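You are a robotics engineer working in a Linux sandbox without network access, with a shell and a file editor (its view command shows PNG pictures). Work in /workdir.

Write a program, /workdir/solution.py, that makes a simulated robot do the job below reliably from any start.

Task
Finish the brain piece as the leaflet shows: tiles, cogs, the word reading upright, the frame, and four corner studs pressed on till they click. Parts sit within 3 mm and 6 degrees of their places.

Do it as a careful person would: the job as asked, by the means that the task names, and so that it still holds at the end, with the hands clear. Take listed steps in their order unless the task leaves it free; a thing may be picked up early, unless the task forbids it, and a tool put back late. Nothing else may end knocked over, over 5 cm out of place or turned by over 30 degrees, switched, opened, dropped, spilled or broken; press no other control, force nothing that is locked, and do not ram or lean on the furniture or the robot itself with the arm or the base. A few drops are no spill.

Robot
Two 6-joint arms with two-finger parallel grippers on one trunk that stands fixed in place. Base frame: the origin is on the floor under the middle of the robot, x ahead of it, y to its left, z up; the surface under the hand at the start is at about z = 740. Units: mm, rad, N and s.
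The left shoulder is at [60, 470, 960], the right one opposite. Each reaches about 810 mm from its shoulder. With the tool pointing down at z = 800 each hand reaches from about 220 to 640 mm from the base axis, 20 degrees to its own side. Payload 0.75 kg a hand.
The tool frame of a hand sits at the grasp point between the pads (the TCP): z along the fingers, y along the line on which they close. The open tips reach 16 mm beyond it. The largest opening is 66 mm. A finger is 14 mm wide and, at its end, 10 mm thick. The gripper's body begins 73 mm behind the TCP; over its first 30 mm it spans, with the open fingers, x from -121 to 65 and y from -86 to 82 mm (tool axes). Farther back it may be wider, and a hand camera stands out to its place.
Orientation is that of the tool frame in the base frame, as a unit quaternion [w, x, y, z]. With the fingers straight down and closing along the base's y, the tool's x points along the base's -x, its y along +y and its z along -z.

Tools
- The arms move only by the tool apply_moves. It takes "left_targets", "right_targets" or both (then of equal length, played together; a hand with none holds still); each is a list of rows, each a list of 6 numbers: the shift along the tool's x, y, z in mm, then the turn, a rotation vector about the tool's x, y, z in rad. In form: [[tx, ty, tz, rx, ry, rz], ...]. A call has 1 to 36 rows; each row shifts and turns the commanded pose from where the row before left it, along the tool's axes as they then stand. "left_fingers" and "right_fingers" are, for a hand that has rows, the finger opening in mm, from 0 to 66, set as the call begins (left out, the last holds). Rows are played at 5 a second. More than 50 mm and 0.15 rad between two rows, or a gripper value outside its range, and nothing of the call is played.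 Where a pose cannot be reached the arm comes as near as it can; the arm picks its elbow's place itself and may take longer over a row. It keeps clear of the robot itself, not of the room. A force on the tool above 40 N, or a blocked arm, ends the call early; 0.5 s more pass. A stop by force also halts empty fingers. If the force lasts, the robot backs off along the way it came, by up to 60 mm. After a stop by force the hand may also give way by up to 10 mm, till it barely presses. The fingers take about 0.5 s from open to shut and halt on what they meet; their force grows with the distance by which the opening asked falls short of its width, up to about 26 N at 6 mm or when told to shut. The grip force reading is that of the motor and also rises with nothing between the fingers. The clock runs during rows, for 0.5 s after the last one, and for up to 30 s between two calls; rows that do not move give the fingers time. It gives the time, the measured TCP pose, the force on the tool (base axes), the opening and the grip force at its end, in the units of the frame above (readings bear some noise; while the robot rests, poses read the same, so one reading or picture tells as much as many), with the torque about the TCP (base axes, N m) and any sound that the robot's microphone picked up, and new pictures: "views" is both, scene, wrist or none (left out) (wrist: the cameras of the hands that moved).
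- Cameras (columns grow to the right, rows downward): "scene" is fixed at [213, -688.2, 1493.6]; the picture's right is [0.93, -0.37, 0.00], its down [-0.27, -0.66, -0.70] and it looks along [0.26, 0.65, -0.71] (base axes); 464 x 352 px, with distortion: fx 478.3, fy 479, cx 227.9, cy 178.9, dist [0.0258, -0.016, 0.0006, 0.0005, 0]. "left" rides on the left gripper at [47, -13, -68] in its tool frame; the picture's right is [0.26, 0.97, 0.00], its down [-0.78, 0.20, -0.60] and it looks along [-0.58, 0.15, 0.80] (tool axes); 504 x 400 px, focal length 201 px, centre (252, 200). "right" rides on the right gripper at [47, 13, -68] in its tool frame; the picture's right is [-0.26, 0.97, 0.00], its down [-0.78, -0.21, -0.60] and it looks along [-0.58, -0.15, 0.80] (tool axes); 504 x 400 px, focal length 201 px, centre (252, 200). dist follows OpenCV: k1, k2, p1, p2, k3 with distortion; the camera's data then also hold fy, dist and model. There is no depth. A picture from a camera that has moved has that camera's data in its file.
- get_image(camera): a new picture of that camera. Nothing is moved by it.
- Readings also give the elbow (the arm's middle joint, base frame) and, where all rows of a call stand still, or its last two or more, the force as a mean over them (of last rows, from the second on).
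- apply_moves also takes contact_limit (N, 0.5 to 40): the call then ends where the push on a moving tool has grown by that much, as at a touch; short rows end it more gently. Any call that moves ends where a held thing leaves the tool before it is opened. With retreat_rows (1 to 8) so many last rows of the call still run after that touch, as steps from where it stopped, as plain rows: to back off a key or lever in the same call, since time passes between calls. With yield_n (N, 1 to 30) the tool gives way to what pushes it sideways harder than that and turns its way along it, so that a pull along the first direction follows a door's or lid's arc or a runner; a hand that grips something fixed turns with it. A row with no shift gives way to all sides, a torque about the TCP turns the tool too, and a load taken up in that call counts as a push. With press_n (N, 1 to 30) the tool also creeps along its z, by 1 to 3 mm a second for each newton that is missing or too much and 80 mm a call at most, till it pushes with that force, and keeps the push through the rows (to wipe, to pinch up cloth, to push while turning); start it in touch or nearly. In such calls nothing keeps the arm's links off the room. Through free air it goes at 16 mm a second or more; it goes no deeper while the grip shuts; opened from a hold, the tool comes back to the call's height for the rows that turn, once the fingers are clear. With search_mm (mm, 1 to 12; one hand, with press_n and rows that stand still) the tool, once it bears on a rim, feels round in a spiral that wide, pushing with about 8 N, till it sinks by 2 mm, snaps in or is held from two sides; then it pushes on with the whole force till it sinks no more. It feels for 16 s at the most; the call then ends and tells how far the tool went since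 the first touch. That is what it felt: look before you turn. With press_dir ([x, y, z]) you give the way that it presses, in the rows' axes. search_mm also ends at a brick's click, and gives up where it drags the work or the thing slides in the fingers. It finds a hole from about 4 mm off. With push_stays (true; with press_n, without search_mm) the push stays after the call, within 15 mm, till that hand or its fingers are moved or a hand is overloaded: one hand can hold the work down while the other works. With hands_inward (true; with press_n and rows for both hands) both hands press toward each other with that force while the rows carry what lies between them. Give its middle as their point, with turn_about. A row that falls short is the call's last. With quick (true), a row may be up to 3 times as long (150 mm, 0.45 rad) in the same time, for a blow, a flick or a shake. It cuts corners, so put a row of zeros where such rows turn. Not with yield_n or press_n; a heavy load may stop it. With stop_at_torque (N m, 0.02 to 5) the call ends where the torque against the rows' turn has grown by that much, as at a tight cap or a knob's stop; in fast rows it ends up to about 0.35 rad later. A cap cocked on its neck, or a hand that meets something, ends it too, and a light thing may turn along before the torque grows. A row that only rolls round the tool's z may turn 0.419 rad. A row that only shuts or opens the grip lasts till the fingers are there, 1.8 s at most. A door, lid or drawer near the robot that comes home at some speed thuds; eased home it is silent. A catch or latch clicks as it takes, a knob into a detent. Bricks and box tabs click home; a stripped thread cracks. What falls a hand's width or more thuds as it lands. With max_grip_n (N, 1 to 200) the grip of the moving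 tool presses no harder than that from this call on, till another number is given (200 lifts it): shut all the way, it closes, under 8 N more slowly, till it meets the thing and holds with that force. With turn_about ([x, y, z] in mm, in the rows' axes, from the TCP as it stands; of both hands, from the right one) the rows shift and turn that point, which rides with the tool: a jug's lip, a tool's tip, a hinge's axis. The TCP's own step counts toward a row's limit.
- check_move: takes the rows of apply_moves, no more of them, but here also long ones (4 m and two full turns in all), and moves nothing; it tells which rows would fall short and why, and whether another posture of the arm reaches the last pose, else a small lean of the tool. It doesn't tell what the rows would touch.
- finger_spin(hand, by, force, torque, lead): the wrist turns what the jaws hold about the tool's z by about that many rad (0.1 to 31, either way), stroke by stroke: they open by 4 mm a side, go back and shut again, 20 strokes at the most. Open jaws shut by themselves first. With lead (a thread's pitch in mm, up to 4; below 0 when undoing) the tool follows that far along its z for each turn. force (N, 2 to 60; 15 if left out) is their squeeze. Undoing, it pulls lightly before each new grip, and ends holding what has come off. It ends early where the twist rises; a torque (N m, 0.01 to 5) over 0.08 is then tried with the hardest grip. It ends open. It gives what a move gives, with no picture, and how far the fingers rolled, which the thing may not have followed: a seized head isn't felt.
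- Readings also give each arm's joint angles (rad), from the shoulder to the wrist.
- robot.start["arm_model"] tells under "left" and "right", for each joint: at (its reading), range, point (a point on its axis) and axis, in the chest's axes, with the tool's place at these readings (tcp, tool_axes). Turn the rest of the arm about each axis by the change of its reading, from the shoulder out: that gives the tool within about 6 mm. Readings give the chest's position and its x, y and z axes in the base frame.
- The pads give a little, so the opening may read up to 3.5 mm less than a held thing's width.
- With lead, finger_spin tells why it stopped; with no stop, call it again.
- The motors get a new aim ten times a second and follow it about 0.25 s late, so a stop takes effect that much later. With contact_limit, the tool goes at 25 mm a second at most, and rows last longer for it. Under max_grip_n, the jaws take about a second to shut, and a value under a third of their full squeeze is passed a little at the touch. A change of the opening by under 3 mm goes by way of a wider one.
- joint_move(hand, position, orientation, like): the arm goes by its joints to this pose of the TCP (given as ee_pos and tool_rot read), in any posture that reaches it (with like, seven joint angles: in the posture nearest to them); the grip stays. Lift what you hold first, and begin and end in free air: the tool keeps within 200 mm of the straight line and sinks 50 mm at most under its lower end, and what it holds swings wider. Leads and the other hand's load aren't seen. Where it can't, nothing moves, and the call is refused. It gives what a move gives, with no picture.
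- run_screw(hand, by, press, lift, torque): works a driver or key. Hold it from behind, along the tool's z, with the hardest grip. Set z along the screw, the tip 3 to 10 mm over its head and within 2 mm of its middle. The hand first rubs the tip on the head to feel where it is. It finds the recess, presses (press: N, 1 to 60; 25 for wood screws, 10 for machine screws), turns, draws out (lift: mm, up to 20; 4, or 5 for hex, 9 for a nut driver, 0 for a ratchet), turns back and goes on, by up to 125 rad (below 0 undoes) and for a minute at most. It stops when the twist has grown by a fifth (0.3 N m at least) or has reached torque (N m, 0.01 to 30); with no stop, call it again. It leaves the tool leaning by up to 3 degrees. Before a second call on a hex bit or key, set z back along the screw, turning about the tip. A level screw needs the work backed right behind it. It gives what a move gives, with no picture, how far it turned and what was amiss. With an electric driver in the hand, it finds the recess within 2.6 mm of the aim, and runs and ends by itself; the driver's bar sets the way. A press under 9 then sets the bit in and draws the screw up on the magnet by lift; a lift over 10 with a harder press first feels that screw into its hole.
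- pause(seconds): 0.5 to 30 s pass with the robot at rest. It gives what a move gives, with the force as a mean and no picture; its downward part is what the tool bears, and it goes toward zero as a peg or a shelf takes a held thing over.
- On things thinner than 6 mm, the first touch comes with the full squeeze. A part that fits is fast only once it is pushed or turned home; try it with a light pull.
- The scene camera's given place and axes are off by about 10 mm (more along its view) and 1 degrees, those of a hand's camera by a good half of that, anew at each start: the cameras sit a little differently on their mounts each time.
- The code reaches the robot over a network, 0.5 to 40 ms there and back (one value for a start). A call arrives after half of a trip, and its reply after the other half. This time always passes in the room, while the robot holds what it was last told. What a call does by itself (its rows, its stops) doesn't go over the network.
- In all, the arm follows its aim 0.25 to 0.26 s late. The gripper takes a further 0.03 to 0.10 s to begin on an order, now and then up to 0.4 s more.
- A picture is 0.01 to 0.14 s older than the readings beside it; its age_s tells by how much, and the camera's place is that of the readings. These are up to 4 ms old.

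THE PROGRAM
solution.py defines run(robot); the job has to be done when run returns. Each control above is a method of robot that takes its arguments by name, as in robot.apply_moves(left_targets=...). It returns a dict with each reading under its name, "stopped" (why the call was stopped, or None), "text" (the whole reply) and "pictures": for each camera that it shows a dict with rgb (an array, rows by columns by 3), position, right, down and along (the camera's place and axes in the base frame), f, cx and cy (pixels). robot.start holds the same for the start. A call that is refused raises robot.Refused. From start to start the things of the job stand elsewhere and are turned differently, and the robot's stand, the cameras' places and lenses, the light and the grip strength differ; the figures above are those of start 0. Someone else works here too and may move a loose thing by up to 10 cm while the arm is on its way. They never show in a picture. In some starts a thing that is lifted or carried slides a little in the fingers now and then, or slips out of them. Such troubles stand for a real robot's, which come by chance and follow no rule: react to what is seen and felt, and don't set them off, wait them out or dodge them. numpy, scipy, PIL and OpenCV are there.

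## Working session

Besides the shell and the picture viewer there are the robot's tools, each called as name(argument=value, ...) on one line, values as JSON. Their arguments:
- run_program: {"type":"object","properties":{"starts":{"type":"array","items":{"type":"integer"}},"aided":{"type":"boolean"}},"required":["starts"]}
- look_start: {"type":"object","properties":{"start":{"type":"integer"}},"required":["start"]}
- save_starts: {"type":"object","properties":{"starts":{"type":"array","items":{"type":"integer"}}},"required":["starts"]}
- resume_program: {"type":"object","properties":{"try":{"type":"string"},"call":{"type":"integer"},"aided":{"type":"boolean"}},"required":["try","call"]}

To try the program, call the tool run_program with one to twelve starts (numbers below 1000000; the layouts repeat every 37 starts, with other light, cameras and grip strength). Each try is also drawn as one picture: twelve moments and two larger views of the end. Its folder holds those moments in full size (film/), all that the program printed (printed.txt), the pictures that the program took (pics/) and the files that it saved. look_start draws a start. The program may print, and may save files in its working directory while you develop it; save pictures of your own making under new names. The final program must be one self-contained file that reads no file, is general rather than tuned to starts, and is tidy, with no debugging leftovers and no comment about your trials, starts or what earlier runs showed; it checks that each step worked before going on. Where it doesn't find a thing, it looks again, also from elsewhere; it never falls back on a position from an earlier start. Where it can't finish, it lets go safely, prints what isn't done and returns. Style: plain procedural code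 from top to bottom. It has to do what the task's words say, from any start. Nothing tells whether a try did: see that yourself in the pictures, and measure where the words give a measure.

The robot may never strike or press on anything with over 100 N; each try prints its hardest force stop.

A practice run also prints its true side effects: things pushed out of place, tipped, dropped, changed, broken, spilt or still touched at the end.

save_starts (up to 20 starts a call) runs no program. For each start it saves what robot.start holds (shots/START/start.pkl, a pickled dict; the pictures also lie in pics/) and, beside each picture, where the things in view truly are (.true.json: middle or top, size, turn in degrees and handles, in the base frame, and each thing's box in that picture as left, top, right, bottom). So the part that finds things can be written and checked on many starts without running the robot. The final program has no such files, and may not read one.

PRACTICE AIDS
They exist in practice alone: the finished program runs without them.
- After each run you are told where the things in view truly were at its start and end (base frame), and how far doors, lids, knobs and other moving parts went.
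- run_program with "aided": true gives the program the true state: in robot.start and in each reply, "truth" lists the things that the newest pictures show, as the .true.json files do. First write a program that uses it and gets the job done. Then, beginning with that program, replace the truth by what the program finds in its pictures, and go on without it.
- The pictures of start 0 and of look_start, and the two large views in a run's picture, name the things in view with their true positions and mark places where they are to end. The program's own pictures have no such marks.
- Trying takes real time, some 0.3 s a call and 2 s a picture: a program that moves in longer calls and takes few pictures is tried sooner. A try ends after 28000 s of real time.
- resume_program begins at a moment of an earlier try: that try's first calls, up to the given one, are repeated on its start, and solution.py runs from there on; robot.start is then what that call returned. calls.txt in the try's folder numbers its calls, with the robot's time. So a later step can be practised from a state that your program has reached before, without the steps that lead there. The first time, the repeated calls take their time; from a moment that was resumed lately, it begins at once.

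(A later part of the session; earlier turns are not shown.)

run_program(starts=[1000,1001,1002,1003,1004,1005,1006,1007,1008,1009,1010,1011])

```text
start 1000: the program ran to its end; ended at 872 s after 595 calls; force stops 0; side effects: none; picture: runs/037_start1000/film.png
truly, at the start (base frame, mm): mounted brain panel middle [452.0, -50.0, 764.0], turned -90.0 degrees; teal flower tile middle [312.0, -54.0, 748.0], turned 111.0 degrees; red flower tile middle [320.0, -94.0, 751.0], turned 156.0 degrees; large cog middle [306.0, 147.0, 744.0], turned -84.0 degrees; small cog middle [691.0, -332.0, 744.0], turned 103.0 degrees; word block middle [443.0, -206.0, 753.0], turned -127.0 degrees; teal frame bar middle [513.0, 186.0, 755.0], turned -135.0 degrees; red frame bar middle [404.0, -372.0, 755.0], turned 163.0 degrees; teal frame bar middle [414.0, 385.0, 749.0], turned 180.0 degrees; red frame bar middle [611.0, -311.0, 755.0], turned 85.0 degrees; corner stud middle [323.0, 230.0, 751.0], turned -120.0 degrees; corner stud middle [301.0, 52.0, 748.0], turned 173.0 degrees; corner stud middle [506.0, -246.0, 754.0], turned -105.0 degrees; corner stud middle [614.0, -162.0, 754.0], turned 142.0 degrees; gray project board middle [492.0, -50.0, 743.0], turned -90.0 degrees
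truly, at the end (base frame, mm): mounted brain panel middle [464.0, -48.0, 764.0], turned -90.0 degrees; teal flower tile middle [507.0, -85.0, 761.0], turned 90.0 degrees; red flower tile middle [441.0, -88.0, 761.0], turned -90.0 degrees; large cog middle [417.0, -1.0, 765.0], turned -89.0 degrees; small cog middle [460.0, 7.0, 765.0], turned 150.0 degrees; word block middle [407.0, -70.0, 758.0], turned -90.0 degrees; teal frame bar middle [464.0, 41.0, 765.0], turned 0.0 degrees; red frame bar middle [376.0, -48.0, 765.0], turned -90.0 degrees; teal frame bar middle [464.0, -136.0, 765.0], turned 0.0 degrees; red frame bar middle [552.0, -47.0, 765.0], turned 90.0 degrees; corner stud middle [552.0, -135.0, 782.0], turned 150.0 degrees; corner stud middle [376.0, 40.0, 782.0], turned 174.0 degrees; corner stud middle [376.0, -136.0, 782.0], turned -91.0 degrees; corner stud middle [552.0, 41.0, 782.0], turned 172.0 degrees; gray project board middle [492.0, -50.0, 743.0], turned -90.0 degrees

start 1001: the program ran to its end; ended at 895 s after 568 calls; force stops 1, the hardest at 40 N; side effects: none; picture: runs/037_start1001/film.png
truly, at the start (base frame, mm): mounted brain panel middle [452.0, 50.0, 764.0], turned -90.0 degrees; teal flower tile middle [450.0, 225.0, 754.0], turned -161.0 degrees; red flower tile middle [299.0, -137.0, 748.0], turned -42.0 degrees; large cog middle [536.0, 275.0, 750.0], turned 44.0 degrees; small cog middle [362.0, -200.0, 750.0], turned -76.0 degrees; word block middle [613.0, 14.0, 753.0], turned 31.0 degrees; teal frame bar middle [304.0, 201.0, 749.0], turned -88.0 degrees; red frame bar middle [544.0, -182.0, 755.0], turned -90.0 degrees; teal frame bar middle [489.0, 398.0, 755.0], turned 0.0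 degrees; red frame bar middle [662.0, -271.0, 754.0], turned -116.0 degrees; corner stud middle [438.0, 284.0, 754.0], turned 49.0 degrees; corner stud middle [621.0, 340.0, 754.0], turned -7.0 degrees; corner stud middle [450.0, -177.0, 754.0], turned -20.0 degrees; corner stud middle [504.0, -119.0, 754.0], turned 127.0 degrees; gray project board middle [492.0, 50.0, 743.0], turned -90.0 degrees; brain piece leaflet middle [762.0, 50.0, 873.0], turned -90.0 degrees
truly, at the end (base frame, mm): mounted brain panel middle [459.0, 52.0, 764.0], turned -89.0 degrees; teal flower tile middle [502.0, 15.0, 761.0], turned 1.0 degrees; red flower tile middle [436.0, 11.0, 761.0], turned 1.0 degrees; large cog middle [411.0, 98.0, 765.0], turned 39.0 degrees; small cog middle [453.0, 107.0, 765.0], turned 71.0 degrees; word block middle [402.0, 29.0, 758.0], turned -89.0 degrees; teal frame bar middle [457.0, 140.0, 765.0], turned -179.0 degrees; red frame bar middle [370.0, 50.0, 765.0], turned -89.0 degrees; teal frame bar middle [460.0, -36.0, 765.0], turned 1.0 degrees; red frame bar middle [547.0, 54.0, 765.0], turned -89.0 degrees; corner stud middle [369.0, 138.0, 782.0], turned 6.0 degrees; corner stud middle [545.0, 142.0, 782.0], turned -19.0 degrees; corner stud middle [548.0, -34.0, 782.0], turned -4.0 degrees; corner stud middle [372.0, -38.0, 782.0], turned -172.0 degrees; gray project board middle [492.0, 50.0, 743.0], turned -90.0 degrees; brain piece leaflet middle [762.0, 50.0, 873.0], turned -90.0 degrees
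The right arm was stopped: stopped in row 5 (right hand): the force on the tool passed its limit at 40 N (the readings are from after the stop); the commanded pose is now the measured one

start 1002: the program ran to its end; ended at 984 s after 627 calls; force stops 0; side effects: none; picture: runs/037_start1002/film.png
truly, at the start (base frame, mm): mounted brain panel middle [462.0, -8.0, 764.0], turned 164.0 degrees; red flower tile middle [549.0, -205.0, 754.0], turned 6.0 degrees; large cog middle [363.0, 227.0, 750.0], turned 142.0 degrees; small cog middle [392.0, -171.0, 750.0], turned 123.0 degrees; word block middle [721.0, -243.0, 747.0], turned 132.0 degrees; teal frame bar middle [535.0, 305.0, 755.0], turned -174.0 degrees; red frame bar middle [419.0, -254.0, 755.0], turned -10.0 degrees; teal frame bar middle [477.0, 376.0, 755.0], turned -169.0 degrees; red frame bar middle [615.0, -195.0, 755.0], turned -90.0 degrees; corner stud middle [626.0, 224.0, 754.0], turned 75.0 degrees; corner stud middle [298.0, 69.0, 748.0], turned 45.0 degrees; corner stud middle [622.0, -57.0, 754.0], turned 127.0 degrees; red t-shirt middle [462.0, -700.0, 742.0]; gray project board middle [492.0, 50.0, 743.0], turned -90.0 degrees
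truly, at the end (base frame, mm): mounted brain panel middle [464.0, -12.0, 764.0], turned 165.0 degrees; teal flower tile middle [417.0, -44.0, 761.0], turned 165.0 degrees; red flower tile middle [431.0, 21.0, 761.0], turned 75.0 degrees; large cog middle [522.0, 21.0, 765.0], turned 109.0 degrees; small cog middle [519.0, -23.0, 765.0], turned 123.0 degrees; word block middle [459.0, 49.0, 758.0], turned 166.0 degrees; teal frame bar middle [550.0, -35.0, 765.0], turned 75.0 degrees; red frame bar middle [442.0, -97.0, 765.0], turned -15.0 degrees; teal frame bar middle [379.0, 11.0, 765.0], turned 75.0 degrees; red frame bar middle [488.0, 73.0, 765.0], turned -15.0 degrees; corner stud middle [402.0, 96.0, 782.0], turned 53.0 degrees; corner stud middle [357.0, -74.0, 782.0], turned 100.0 degrees; corner stud middle [526.0, -120.0, 782.0], turned 12.0 degrees; corner stud middle [572.0, 50.0, 782.0], turned 113.0 degrees; red t-shirt middle [462.0, -700.0, 742.0]; gray project board middle [492.0, 50.0, 743.0], turned -90.0 degrees

start 1003: the program ran to its end; ended at 967 s after 645 calls; force stops 0; side effects: none; picture: runs/037_start1003/film.png
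truly, at the start (base frame, mm): mounted brain panel middle [446.0, 19.0, 764.0], turned -90.0 degrees; teal flower tile middle [415.0, 497.0, 748.0], turned -173.0 degrees; red flower tile middle [503.0, -145.0, 754.0], turned -83.0 degrees; large cog middle [386.0, 210.0, 750.0], turned -157.0 degrees; small cog middle [315.0, -145.0, 748.0], turned -13.0 degrees; word block middle [381.0, -133.0, 753.0], turned 175.0 degrees; teal frame bar middle [466.0, 314.0, 755.0], turned 0.0 degrees; red frame bar middle [544.0, -282.0, 755.0], turned 75.0 degrees; teal frame bar middle [382.0, 363.0, 755.0], turned 174.0 degrees; red frame bar middle [685.0, -275.0, 753.0], turned -141.0 degrees; corner stud middle [517.0, 376.0, 754.0], turned -46.0 degrees; corner stud middle [483.0, 488.0, 748.0], turned -19.0 degrees; corner stud middle [319.0, -224.0, 751.0], turned 16.0 degrees; corner stud middle [457.0, -318.0, 754.0], turned -13.0 degrees; gray project board middle [486.0, 19.0, 743.0], turned -90.0 degrees
truly, at the end (base frame, mm): mounted brain panel middle [451.0, 18.0, 764.0], turned -90.0 degrees; teal flower tile middle [494.0, -20.0, 761.0], turned -90.0 degrees; red flower tile middle [427.0, -22.0, 761.0], turned 0.0 degrees; large cog middle [404.0, 65.0, 765.0], turned -142.0 degrees; small cog middle [447.0, 73.0, 765.0], turned -131.0 degrees; word block middle [393.0, -4.0, 758.0], turned -90.0 degrees; teal frame bar middle [450.0, 106.0, 765.0], turned 180.0 degrees; red frame bar middle [362.0, 18.0, 765.0], turned 90.0 degrees; teal frame bar middle [451.0, -71.0, 765.0], turned 0.0 degrees; red frame bar middle [538.0, 18.0, 765.0], turned -90.0 degrees; corner stud middle [363.0, 106.0, 782.0], turned -76.0 degrees; corner stud middle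 [539.0, 106.0, 782.0], turned -49.0 degrees; corner stud middle [363.0, -70.0, 782.0], turned 61.0 degrees; corner stud middle [539.0, -70.0, 782.0], turned 17.0 degrees; gray project board middle [486.0, 19.0, 743.0], turned -90.0 degrees

start 1004: the program ran to its end; ended at 964 s after 620 calls; force stops 0; side effects: none; picture: runs/037_start1004/film.png
truly, at the start (base frame, mm): mounted brain panel middle [452.0, -50.0, 764.0], turned -90.0 degrees; teal flower tile middle [575.0, 71.0, 754.0], turned -78.0 degrees; red flower tile middle [497.0, -258.0, 754.0], turned 142.0 degrees; large cog middle [343.0, 279.0, 750.0], turned -143.0 degrees; small cog middle [299.0, -51.0, 744.0], turned 1.0 degrees; word block middle [516.0, 123.0, 753.0], turned -7.0 degrees; teal frame bar middle [506.0, 245.0, 755.0], turned -4.0 degrees; red frame bar middle [557.0, -295.0, 755.0], turned -90.0 degrees; teal frame bar middle [540.0, 322.0, 755.0], turned -177.0 degrees; red frame bar middle [615.0, -295.0, 755.0], turned -90.0 degrees; corner stud middle [431.0, -183.0, 754.0], turned -61.0 degrees; corner stud middle [435.0, 156.0, 754.0], turned -46.0 degrees; corner stud middle [325.0, -260.0, 751.0], turned 60.0 degrees; corner stud middle [456.0, -250.0, 754.0], turned 84.0 degrees; gray project board middle [492.0, -50.0, 743.0], turned -90.0 degrees
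truly, at the end (base frame, mm): mounted brain panel middle [463.0, -52.0, 764.0], turned -90.0 degrees; teal flower tile middle [506.0, -90.0, 761.0], turned -180.0 degrees; red flower tile middle [440.0, -93.0, 761.0], turned -180.0 degrees; large cog middle [416.0, -6.0, 765.0], turned -141.0 degrees; small cog middle [459.0, 2.0, 765.0], turned 30.0 degrees; word block middle [405.0, -74.0, 758.0], turned -90.0 degrees; teal frame bar middle [463.0, 35.0, 765.0], turned -180.0 degrees; red frame bar middle [375.0, -52.0, 765.0], turned -90.0 degrees; teal frame bar middle [463.0, -141.0, 765.0], turned 0.0 degrees; red frame bar middle [552.0, -53.0, 765.0], turned -90.0 degrees; corner stud middle [551.0, 36.0, 782.0], turned 74.0 degrees; corner stud middle [375.0, 35.0, 782.0], turned -45.0 degrees; corner stud middle [375.0, -141.0, 782.0], turned 105.0 degrees; corner stud middle [551.0, -140.0, 782.0], turned 85.0 degrees; gray project board middle [492.0, -50.0, 743.0], turned -90.0 degrees

start 1005: the program ran to its end; ended at 860 s after 587 calls; force stops 2, the hardest at 40 N; side effects: none; picture: runs/037_start1005/film.png
truly, at the start (base frame, mm): mounted brain panel middle [452.0, -50.0, 764.0], turned -90.0 degrees; teal flower tile middle [413.0, 382.0, 748.0], turned -169.0 degrees; red flower tile middle [310.0, 96.0, 748.0], turned -78.0 degrees; large cog middle [532.0, 155.0, 750.0], turned -179.0 degrees; small cog middle [668.0, -394.0, 744.0], turned 76.0 degrees; word block middle [732.0, -352.0, 747.0], turned 129.0 degrees; teal frame bar middle [472.0, 245.0, 755.0], turned 0.0 degrees; red frame bar middle [554.0, -321.0, 755.0], turned 98.0 degrees; teal frame bar middle [472.0, 300.0, 755.0], turned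 0.0 degrees; red frame bar middle [615.0, -295.0, 755.0], turned -90.0 degrees; corner stud middle [321.0, 37.0, 748.0], turned -51.0 degrees; corner stud middle [407.0, 143.0, 754.0], turned -99.0 degrees; corner stud middle [532.0, -183.0, 754.0], turned -20.0 degrees; corner stud middle [299.0, -20.0, 748.0], turned 174.0 degrees; gray project board middle [492.0, -50.0, 743.0], turned -90.0 degrees
truly, at the end (base frame, mm): mounted brain panel middle [468.0, -47.0, 764.0], turned -89.0 degrees; teal flower tile middle [511.0, -84.0, 761.0], turned 1.0 degrees; red flower tile middle [445.0, -87.0, 761.0], turned -89.0 degrees; large cog middle [419.0, -1.0, 765.0], turned -166.0 degrees; small cog middle [462.0, 8.0, 765.0], turned 113.0 degrees; word block middle [410.0, -70.0, 758.0], turned -89.0 degrees; teal frame bar middle [466.0, 41.0, 765.0], turned -179.0 degrees; red frame bar middle [379.0, -49.0, 765.0], turned 91.0 degrees; teal frame bar middle [469.0, -135.0, 765.0], turned -179.0 degrees; red frame bar middle [556.0, -45.0, 765.0], turned -89.0 degrees; corner stud middle [378.0, 39.0, 782.0], turned -155.0 degrees; corner stud middle [554.0, 42.0, 782.0], turned -98.0 degrees; corner stud middle [557.0, -133.0, 782.0], turned -20.0 degrees; corner stud middle [381.0, -136.0, 782.0], turned 161.0 degrees; gray project board middle [492.0, -50.0, 743.0], turned -90.0 degrees
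The right arm was stopped: stopped in row 1 (right hand): the force on the tool passed its limit at 40 N (the readings are from after the stop); the commanded pose is now the measured one
The right arm was stopped: stopped in row 1 (right hand): the force on the tool passed its limit at 40 N (the readings are from after the stop); the commanded pose is now the measured one

start 1006: the program ran to its end; ended at 1184 s after 723 calls; force stops 0; side effects: none; picture: runs/037_start1006/film.png
truly, at the start (base frame, mm): mounted brain panel middle [459.0, -57.0, 764.0], turned 77.0 degrees; teal flower tile middle [302.0, 80.0, 748.0], turned 58.0 degrees; red flower tile middle [297.0, -257.0, 748.0], turned 113.0 degrees; large cog middle [574.0, 109.0, 750.0], turned 153.0 degrees; small cog middle [345.0, -309.0, 750.0], turned 103.0 degrees; word block middle [608.0, -82.0, 753.0], turned 81.0 degrees; teal frame bar middle [401.0, 360.0, 749.0], turned 1.0 degrees; red frame bar middle [557.0, -295.0, 755.0], turned -90.0 degrees; teal frame bar middle [414.0, 252.0, 755.0], turned -14.0 degrees; red frame bar middle [615.0, -295.0, 755.0], turned -90.0 degrees; corner stud middle [381.0, 90.0, 754.0], turned 29.0 degrees; corner stud middle [612.0, -21.0, 754.0], turned 66.0 degrees; corner stud middle [417.0, -306.0, 754.0], turned 88.0 degrees; corner stud middle [373.0, -228.0, 754.0], turned -124.0 degrees; gray project board middle [492.0, -50.0, 743.0], turned -90.0 degrees
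truly, at the end (base frame, mm): mounted brain panel middle [465.0, -56.0, 764.0], turned 76.0 degrees; teal flower tile middle [432.0, -10.0, 761.0], turned 76.0 degrees; red flower tile middle [497.0, -22.0, 761.0], turned -14.0 degrees; large cog middle [500.0, -113.0, 765.0], turned -129.0 degrees; small cog middle [456.0, -111.0, 765.0], turned 117.0 degrees; word block middle [526.0, -49.0, 758.0], turned 76.0 degrees; teal frame bar middle [485.0, 29.0, 765.0], turned -13.0 degrees; red frame bar middle [550.0, -76.0, 765.0], turned -104.0 degrees; teal frame bar middle [444.0, -142.0, 765.0], turned 167.0 degrees; red frame bar middle [379.0, -36.0, 765.0], turned -104.0 degrees; corner stud middle [571.0, 9.0, 782.0], turned -30.0 degrees; corner stud middle [530.0, -162.0, 782.0], turned 24.0 degrees; corner stud middle [400.0, 50.0, 782.0], turned 120.0 degrees; corner stud middle [359.0, -121.0, 782.0], turned -63.0 degrees; gray project board middle [492.0, -50.0, 743.0], turned -90.0 degrees
The right arm was stopped: stopped in row 3 (right hand): the held thing left the tool; the commanded pose is now the measured one

start 1007: the program ran to its end; ended at 902 s after 588 calls; force stops 0; side effects: none; picture: runs/037_start1007/film.png
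truly, at the start (base frame, mm): mounted brain panel middle [400.0, 60.0, 764.0], turned -98.0 degrees; teal flower tile middle [625.0, 337.0, 754.0], turned 1.0 degrees; red flower tile middle [438.0, -207.0, 754.0], turned -178.0 degrees; large cog middle [423.0, 501.0, 744.0], turned -131.0 degrees; small cog middle [552.0, 197.0, 750.0], turned -151.0 degrees; word block middle [546.0, 282.0, 753.0], turned 121.0 degrees; teal frame bar middle [472.0, 345.0, 755.0], turned 0.0 degrees; red frame bar middle [552.0, -141.0, 755.0], turned 95.0 degrees; teal frame bar middle [472.0, 400.0, 755.0], turned 0.0 degrees; red frame bar middle [612.0, -101.0, 755.0], turned -85.0 degrees; corner stud middle [416.0, 242.0, 754.0], turned -73.0 degrees; corner stud middle [598.0, 273.0, 754.0], turned -10.0 degrees; corner stud middle [450.0, -274.0, 754.0], turned -78.0 degrees; corner stud middle [562.0, 69.0, 754.0], turned -127.0 degrees; gray project board middle [492.0, 50.0, 743.0], turned -90.0 degrees; brain piece leaflet middle [762.0, 50.0, 873.0], turned -90.0 degrees
truly, at the end (base frame, mm): mounted brain panel middle [404.0, 61.0, 764.0], turned -99.0 degrees; teal flower tile middle [440.0, 17.0, 761.0], turned -9.0 degrees; red flower tile middle [375.0, 24.0, 761.0], turned -99.0 degrees; large cog middle [365.0, 114.0, 765.0], turned -176.0 degrees; small cog middle [408.0, 116.0, 765.0], turned 179.0 degrees; word block middle [343.0, 48.0, 758.0], turned -99.0 degrees; teal frame bar middle [417.0, 148.0, 765.0], turned 171.0 degrees; red frame bar middle [317.0, 75.0, 765.0], turned 81.0 degrees; teal frame bar middle [390.0, -27.0, 765.0], turned -9.0 degrees; red frame bar middle [490.0, 47.0, 765.0], turned -99.0 degrees; corner stud middle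 [330.0, 161.0, 782.0], turned -97.0 degrees; corner stud middle [477.0, -40.0, 782.0], turned -48.0 degrees; corner stud middle [303.0, -13.0, 782.0], turned -28.0 degrees; corner stud middle [504.0, 134.0, 782.0], turned -120.0 degrees; gray project board middle [492.0, 50.0, 743.0], turned -90.0 degrees; brain piece leaflet middle [762.0, 50.0, 873.0], turned -90.0 degrees
The left arm was stopped: stopped in row 7 (left hand): the held thing left the tool; the commanded pose is now the measured one

start 1008: the program ran to its end; ended at 947 s after 617 calls; force stops 0; side effects: none; picture: runs/037_start1008/film.png
truly, at the start (base frame, mm): mounted brain panel middle [452.0, 0.0, 764.0], turned -90.0 degrees; teal flower tile middle [461.0, 446.0, 748.0], turned 133.0 degrees; red flower tile middle [340.0, -131.0, 754.0], turned -87.0 degrees; large cog middle [535.0, 144.0, 750.0], turned -155.0 degrees; small cog middle [397.0, -180.0, 750.0], turned -94.0 degrees; word block middle [307.0, 107.0, 748.0], turned -99.0 degrees; teal frame bar middle [489.0, 280.0, 755.0], turned 176.0 degrees; red frame bar middle [529.0, -286.0, 755.0], turned -90.0 degrees; teal frame bar middle [443.0, 369.0, 755.0], turned -168.0 degrees; red frame bar middle [615.0, -245.0, 755.0], turned -90.0 degrees; corner stud middle [605.0, 110.0, 754.0], turned 19.0 degrees; corner stud middle [312.0, 171.0, 748.0], turned 81.0 degrees; corner stud middle [356.0, -303.0, 754.0], turned 38.0 degrees; corner stud middle [295.0, -218.0, 748.0], turned -144.0 degrees; gray project board middle [492.0, 0.0, 743.0], turned -90.0 degrees
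truly, at the end (base frame, mm): mounted brain panel middle [458.0, 2.0, 764.0], turned -90.0 degrees; teal flower tile middle [501.0, -35.0, 761.0], turned -90.0 degrees; red flower tile middle [435.0, -38.0, 761.0], turned -90.0 degrees; large cog middle [411.0, 48.0, 765.0], turned -142.0 degrees; small cog middle [454.0, 57.0, 765.0], turned -50.0 degrees; word block middle [401.0, -20.0, 758.0], turned -90.0 degrees; teal frame bar middle [458.0, 90.0, 765.0], turned 0.0 degrees; red frame bar middle [370.0, 1.0, 765.0], turned -90.0 degrees; teal frame bar middle [458.0, -86.0, 765.0], turned 0.0 degrees; red frame bar middle [547.0, 2.0, 765.0], turned -90.0 degrees; corner stud middle [546.0, 90.0, 782.0], turned 6.0 degrees; corner stud middle [370.0, 90.0, 782.0], turned 56.0 degrees; corner stud middle [546.0, -86.0, 782.0], turned 68.0 degrees; corner stud middle [370.0, -86.0, 782.0], turned -145.0 degrees; gray project board middle [492.0, 0.0, 743.0], turned -90.0 degrees
The left arm was stopped: stopped in row 8 (left hand): the held thing left the tool; the commanded pose is now the measured one

start 1009: the program ran to its end; ended at 813 s after 556 calls; force stops 0; side effects: none; picture: runs/037_start1009/film.png
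truly, at the start (base frame, mm): mounted brain panel middle [353.0, -75.0, 764.0], turned 87.0 degrees; teal flower tile middle [444.0, 392.0, 748.0], turned -10.0 degrees; red flower tile middle [345.0, 64.0, 754.0], turned 122.0 degrees; large cog middle [521.0, 15.0, 750.0], turned -37.0 degrees; small cog middle [355.0, -362.0, 750.0], turned -90.0 degrees; word block middle [434.0, 191.0, 753.0], turned 173.0 degrees; teal frame bar middle [400.0, 237.0, 755.0], turned 1.0 degrees; red frame bar middle [493.0, -302.0, 755.0], turned -89.0 degrees; teal frame bar middle [399.0, 292.0, 755.0], turned 1.0 degrees; red frame bar middle [648.0, -323.0, 752.0], turned 164.0 degrees; corner stud middle [358.0, 361.0, 748.0], turned -160.0 degrees; corner stud middle [488.0, 86.0, 754.0], turned -45.0 degrees; corner stud middle [388.0, -228.0, 754.0], turned -149.0 degrees; corner stud middle [437.0, -398.0, 754.0], turned -71.0 degrees; gray project board middle [424.0, -58.0, 743.0], turned -89.0 degrees; brain piece leaflet middle [714.0, -33.0, 873.0], turned -91.0 degrees
truly, at the end (base frame, mm): mounted brain panel middle [355.0, -71.0, 764.0], turned 87.0 degrees; teal flower tile middle [314.0, -31.0, 761.0], turned -93.0 degrees; red flower tile middle [380.0, -32.0, 761.0], turned 87.0 degrees; large cog middle [399.0, -120.0, 765.0], turned -42.0 degrees; small cog middle [357.0, -126.0, 765.0], turned -73.0 degrees; word block middle [414.0, -52.0, 758.0], turned 87.0 degrees; teal frame bar middle [350.0, -159.0, 765.0], turned 177.0 degrees; red frame bar middle [443.0, -75.0, 765.0], turned -93.0 degrees; teal frame bar middle [359.0, 17.0, 765.0], turned -3.0 degrees; red frame bar middle [266.0, -66.0, 765.0], turned 87.0 degrees; corner stud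 middle [271.0, 21.0, 782.0], turned 166.0 degrees; corner stud middle [447.0, 13.0, 782.0], turned -48.0 degrees; corner stud middle [439.0, -163.0, 782.0], turned -107.0 degrees; corner stud middle [263.0, -155.0, 782.0], turned -29.0 degrees; gray project board middle [424.0, -57.0, 743.0], turned -89.0 degrees; brain piece leaflet middle [714.0, -33.0, 873.0], turned -91.0 degrees

start 1010: the program ran to its end; ended at 872 s after 570 calls; force stops 1, the hardest at 40 N; side effects: none; picture: runs/037_start1010/film.png
truly, at the start (base frame, mm): mounted brain panel middle [452.0, 50.0, 764.0], turned -90.0 degrees; teal flower tile middle [415.0, 219.0, 754.0], turned 71.0 degrees; red flower tile middle [405.0, -251.0, 754.0], turned 166.0 degrees; large cog middle [313.0, 262.0, 748.0], turned -107.0 degrees; small cog middle [724.0, -254.0, 744.0], turned 50.0 degrees; word block middle [599.0, 110.0, 753.0], turned 33.0 degrees; teal frame bar middle [386.0, 354.0, 755.0], turned -14.0 degrees; red frame bar middle [557.0, -195.0, 755.0], turned -90.0 degrees; teal frame bar middle [536.0, 236.0, 755.0], turned 25.0 degrees; red frame bar middle [615.0, -195.0, 755.0], turned -90.0 degrees; corner stud middle [462.0, 438.0, 754.0], turned -111.0 degrees; corner stud middle [420.0, 487.0, 748.0], turned 99.0 degrees; corner stud middle [319.0, 0.0, 748.0], turned -52.0 degrees; corner stud middle [345.0, -94.0, 754.0], turned -45.0 degrees; gray project board middle [492.0, 50.0, 743.0], turned -90.0 degrees
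truly, at the end (base frame, mm): mounted brain panel middle [462.0, 46.0, 764.0], turned -89.0 degrees; teal flower tile middle [505.0, 9.0, 761.0], turned 1.0 degrees; red flower tile middle [439.0, 5.0, 761.0], turned -179.0 degrees; large cog middle [414.0, 92.0, 765.0], turned -141.0 degrees; small cog middle [457.0, 101.0, 765.0], turned 71.0 degrees; word block middle [404.0, 23.0, 758.0], turned -89.0 degrees; teal frame bar middle [462.0, -42.0, 765.0], turned 1.0 degrees; red frame bar middle [373.0, 44.0, 765.0], turned -89.0 degrees; teal frame bar middle [460.0, 134.0, 765.0], turned -179.0 degrees; red frame bar middle [550.0, 47.0, 765.0], turned -89.0 degrees; corner stud middle [375.0, -44.0, 782.0], turned 160.0 degrees; corner stud middle [551.0, -41.0, 782.0], turned -170.0 degrees; corner stud middle [372.0, 132.0, 782.0], turned -99.0 degrees; corner stud middle [548.0, 135.0, 782.0], turned -14.0 degrees; gray project board middle [492.0, 50.0, 743.0], turned -90.0 degrees
The left arm was stopped: stopped in row 5 (left hand): the force on the tool passed its limit at 40 N (the readings are from after the stop); the commanded pose is now the measured one

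start 1011: the program ran to its end; ended at 778 s after 540 calls; force stops 0; side effects: none; picture: runs/037_start1011/film.png
truly, at the start (base frame, mm): mounted brain panel middle [402.0, 0.0, 764.0], turned -90.0 degrees; teal flower tile middle [590.0, 106.0, 754.0], turned 122.0 degrees; red flower tile middle [363.0, -177.0, 754.0], turned 168.0 degrees; large cog middle [444.0, 164.0, 750.0], turned -163.0 degrees; small cog middle [583.0, -43.0, 750.0], turned 103.0 degrees; word block middle [382.0, -241.0, 753.0], turned -78.0 degrees; teal frame bar middle [474.0, 409.0, 752.0], turned 6.0 degrees; red frame bar middle [507.0, -245.0, 755.0], turned -90.0 degrees; teal frame bar middle [505.0, 287.0, 755.0], turned -23.0 degrees; red frame bar middle [565.0, -245.0, 755.0], turned -90.0 degrees; corner stud middle [357.0, 135.0, 754.0], turned -146.0 degrees; corner stud middle [259.0, 3.0, 748.0], turned -88.0 degrees; corner stud middle [306.0, -152.0, 754.0], turned -71.0 degrees; corner stud middle [297.0, -220.0, 754.0], turned -145.0 degrees; gray project board middle [442.0, 0.0, 743.0], turned -90.0 degrees; brain piece leaflet middle [712.0, 0.0, 873.0], turned -90.0 degrees
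truly, at the end (base frame, mm): mounted brain panel middle [408.0, 5.0, 764.0], turned -89.0 degrees; teal flower tile middle [451.0, -31.0, 761.0], turned 91.0 degrees; red flower tile middle [385.0, -36.0, 761.0], turned -179.0 degrees; large cog middle [360.0, 51.0, 765.0], turned -166.0 degrees; small cog middle [403.0, 60.0, 765.0], turned 110.0 degrees; word block middle [351.0, -18.0, 758.0], turned -89.0 degrees; teal frame bar middle [410.0, -83.0, 765.0], turned -179.0 degrees; red frame bar middle [319.0, 3.0, 765.0], turned -89.0 degrees; teal frame bar middle [406.0, 94.0, 765.0], turned -179.0 degrees; red frame bar middle [496.0, 8.0, 765.0], turned -89.0 degrees; corner stud middle [318.0, 92.0, 782.0], turned -114.0 degrees; corner stud middle [494.0, 95.0, 782.0], turned -102.0 degrees; corner stud middle [322.0, -84.0, 782.0], turned -56.0 degrees; corner stud middle [498.0, -81.0, 782.0], turned -144.0 degrees; gray project board middle [442.0, 0.0, 743.0], turned -90.0 degrees; brain piece leaflet middle [712.0, 0.0, 873.0], turned -90.0 degrees
The left arm was stopped: stopped in row 6 (left hand): the held thing left the tool; the commanded pose is now the measured one
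```

```bash
cd /workdir; cat > dev/judge.py <<'E'
import sys, numpy as np
# rows: start; panel; teal tile; red tile; large cog; small cog; word; teal bar; red bar; teal bar; red bar; 4 studs  (x y z yaw each)
NAMES=['teal tile','red tile','large cog','small cog','word','teal bar','red bar','teal bar','red bar']+['stud']*4
PL={'teal tile':([(37.3,42.2)],761,90,0),'red tile':([(40.4,-24)],761,90,0),'large cog':([(-47,-47)],765,360/14,0),'small cog':([(-55,-4)],765,40,0),
    'word':([(22,-58)],758,360,0),'teal bar':([(88,0),(-88,0)],765,180,90),'red bar':([(0,88),(0,-88)],765,180,0),'stud':([(a,b) for a in(88,-88) for b in(88,-88)],782,None,0)}
for line in open(sys.argv[1]):
    if not line.strip(): continue
    s,*rest=line.split(';'); V=np.array([[float(v) for v in r.split()] for r in rest]); p=V[0]; a=np.radians(p[3]); R=np.array([[np.cos(a),np.sin(a)],[-np.sin(a),np.cos(a)]])
    worst=[0,0,0]; used=set()
    for n,v in zip(NAMES,V[1:]):
        pl,z,per,off=PL[n]; uv=R@(v[:2]-p[:2]); d=[np.hypot(*(uv-q)) for q in np.array(pl)]; used.add((n,int(np.argmin(d))))
        y=0 if per is None else abs((v[3]-p[3]-off+per/2)%per-per/2)
        worst=np.maximum(worst,[min(d),abs(v[2]-z),y])
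    print(s,'parts',len(used),'worst xy %.1f mm, z %.0f mm, turn %.1f deg'%tuple(worst),'OK' if len(used)==13 and worst[0]<3 and worst[1]<1 and worst[2]<6 else 'BAD')
E
cat > dev/end037.txt <<'E'
1000;464 -48 764 -90;507 -85 761 90;441 -88 761 -90;417 -1 765 -89;460 7 765 150;407 -70 758 -90;464 41 765 0;376 -48 765 -90;464 -136 765 0;552 -47 765 90;552 -135 782 150;376 40 782 174;376 -136 782 -91;552 41 782 172
1001;459 52 764 -89;502 15 761 1;436 11 761 1;411 98 765 39;453 107 765 71;402 29 758 -89;457 140 765 -179;370 50 765 -89;460 -36 765 1;547 54 765 -89;369 138 782 6;545 142 782 -19;548 -34 782 -4;372 -38 782 -172
1002;464 -12 764 165;417 -44 761 165;431 21 761 75;522 21 765 109;519 -23 765 123;459 49 758 166;550 -35 765 75;442 -97 765 -15;379 11 765 75;488 73 765 -15;402 96 782 53;357 -74 782 100;526 -120 782 12;572 50 782 113
1003;451 18 764 -90;494 -20 761 -90;427 -22 761 0;404 65 765 -142;447 73 765 -131;393 -4 758 -90;450 106 765 180;362 18 765 90;451 -71 765 0;538 18 765 -90;363 106 782 -76;539 106 782 -49;363 -70 782 61;539 -70 782 17
1004;463 -52 764 -90;506 -90 761 -180;440 -93 761 -180;416 -6 765 -141;459 2 765 30;405 -74 758 -90;463 35 765 -180;375 -52 765 -90;463 -141 765 0;552 -53 765 -90;551 36 782 74;375 35 782 -45;375 -141 782 105;551 -140 782 85
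1005;468 -47 764 -89;511 -84 761 1;445 -87 761 -89;419 -1 765 -166;462 8 765 113;410 -70 758 -89;466 41 765 -179;379 -49 765 91;469 -135 765 -179;556 -45 765 -89;378 39 782 -155;554 42 782 -98;557 -133 782 -20;381 -136 782 161
1006;465 -56 764 76;432 -10 761 76;497 -22 761 -14;500 -113 765 -129;456 -111 765 117;526 -49 758 76;485 29 765 -13;550 -76 765 -104;444 -142 765 167;379 -36 765 -104;571 9 782 -30;530 -162 782 24;400 50 782 120;359 -121 782 -63
1007;404 61 764 -99;440 17 761 -9;375 24 761 -99;365 114 765 -176;408 116 765 179;343 48 758 -99;417 148 765 171;317 75 765 81;390 -27 765 -9;490 47 765 -99;330 161 782 -97;477 -40 782 -48;303 -13 782 -28;504 134 782 -120
1008;458 2 764 -90;501 -35 761 -90;435 -38 761 -90;411 48 765 -142;454 57 765 -50;401 -20 758 -90;458 90 765 0;370 1 765 -90;458 -86 765 0;547 2 765 -90;546 90 782 6;370 90 782 56;546 -86 782 68;370 -86 782 -145
1009;355 -71 764 87;314 -31 761 -93;380 -32 761 87;399 -120 765 -42;357 -126 765 -73;414 -52 758 87;350 -159 765 177;443 -75 765 -93;359 17 765 -3;266 -66 765 87;271 21 782 166;447 13 782 -48;439 -163 782 -107;263 -155 782 -29
1010;462 46 764 -89;505 9 761 1;439 5 761 -179;414 92 765 -141;457 101 765 71;404 23 758 -89;462 -42 765 1;373 44 765 -89;460 134 765 -179;550 47 765 -89;375 -44 782 160;551 -41 782 -170;372 132 782 -99;548 135 782 -14
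1011;408 5 764 -89;451 -31 761 91;385 -36 761 -179;360 51 765 -166;403 60 765 110;351 -18 758 -89;410 -83 765 -179;319 3 765 -89;406 94 765 -179;496 8 765 -89;318 92 782 -114;494 95 782 -102;322 -84 782 -56;498 -81 782 -144
E
python3 dev/judge.py dev/end037.txt; for d in runs/037_*; do echo $d $(grep -c . $d/printed.txt) $(grep -c "Not done" $d/printed.txt); done; ls runs/037_start1000 runs/037_start1000/film; head -5 runs/037_start1000/calls.txt; grep -c -i -E "snap|click" runs/037_*/calls.txt
```

```text
1000 parts 13 worst xy 1.1 mm, z 0 mm, turn 1.0 deg OK
1001 parts 13 worst xy 1.1 mm, z 0 mm, turn 0.6 deg OK
1002 parts 13 worst xy 1.4 mm, z 0 mm, turn 4.6 deg OK
1003 parts 13 worst xy 1.1 mm, z 0 mm, turn 1.0 deg OK
1004 parts 13 worst xy 1.4 mm, z 0 mm, turn 0.4 deg OK
1005 parts 13 worst xy 1.2 mm, z 0 mm, turn 2.0 deg OK
1006 parts 13 worst xy 1.4 mm, z 0 mm, turn 1.0 deg OK
1007 parts 13 worst xy 1.3 mm, z 0 mm, turn 2.0 deg OK
1008 parts 13 worst xy 1.1 mm, z 0 mm, turn 0.6 deg OK
1009 parts 13 worst xy 1.2 mm, z 0 mm, turn 0.4 deg OK
1010 parts 13 worst xy 1.5 mm, z 0 mm, turn 0.6 deg OK
1011 parts 13 worst xy 1.5 mm, z 0 mm, turn 1.0 deg OK
runs/037_start1000 0 0
runs/037_start1001 1 0
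runs/037_start1002 0 0
runs/037_start1003 0 0
runs/037_start1004 0 0
runs/037_start1005 2 0
runs/037_start1006 1 0
runs/037_start1007 1 0
runs/037_start1008 1 0
runs/037_start1009 0 0
runs/037_start1010 1 0
runs/037_start1011 1 0
runs/037_start1000:
calls.txt
film
film.png
pics
printed.txt
solution.py

runs/037_start1000/film:
00_0s.png
01_39s.png
02_64s.png
03_114s.png
04_160s.png
05_226s.png
06_279s.png
07_388s.png
08_533s.png
09_693s.png
10_771s.png
11_872s.png
1 3.5 s apply_moves
2 4.2 s joint_move
3 6.7 s apply_moves
4 7.5 s joint_move
5 9.6 s apply_moves
runs/037_start1000/calls.txt:0
runs/037_start1001/calls.txt:0
runs/037_start1002/calls.txt:0
runs/037_start1003/calls.txt:0
runs/037_start1004/calls.txt:0
runs/037_start1005/calls.txt:0
runs/037_start1006/calls.txt:0
runs/037_start1007/calls.txt:0
runs/037_start1008/calls.txt:0
runs/037_start1009/calls.txt:0
runs/037_start1010/calls.txt:0
runs/037_start1011/calls.txt:0
```

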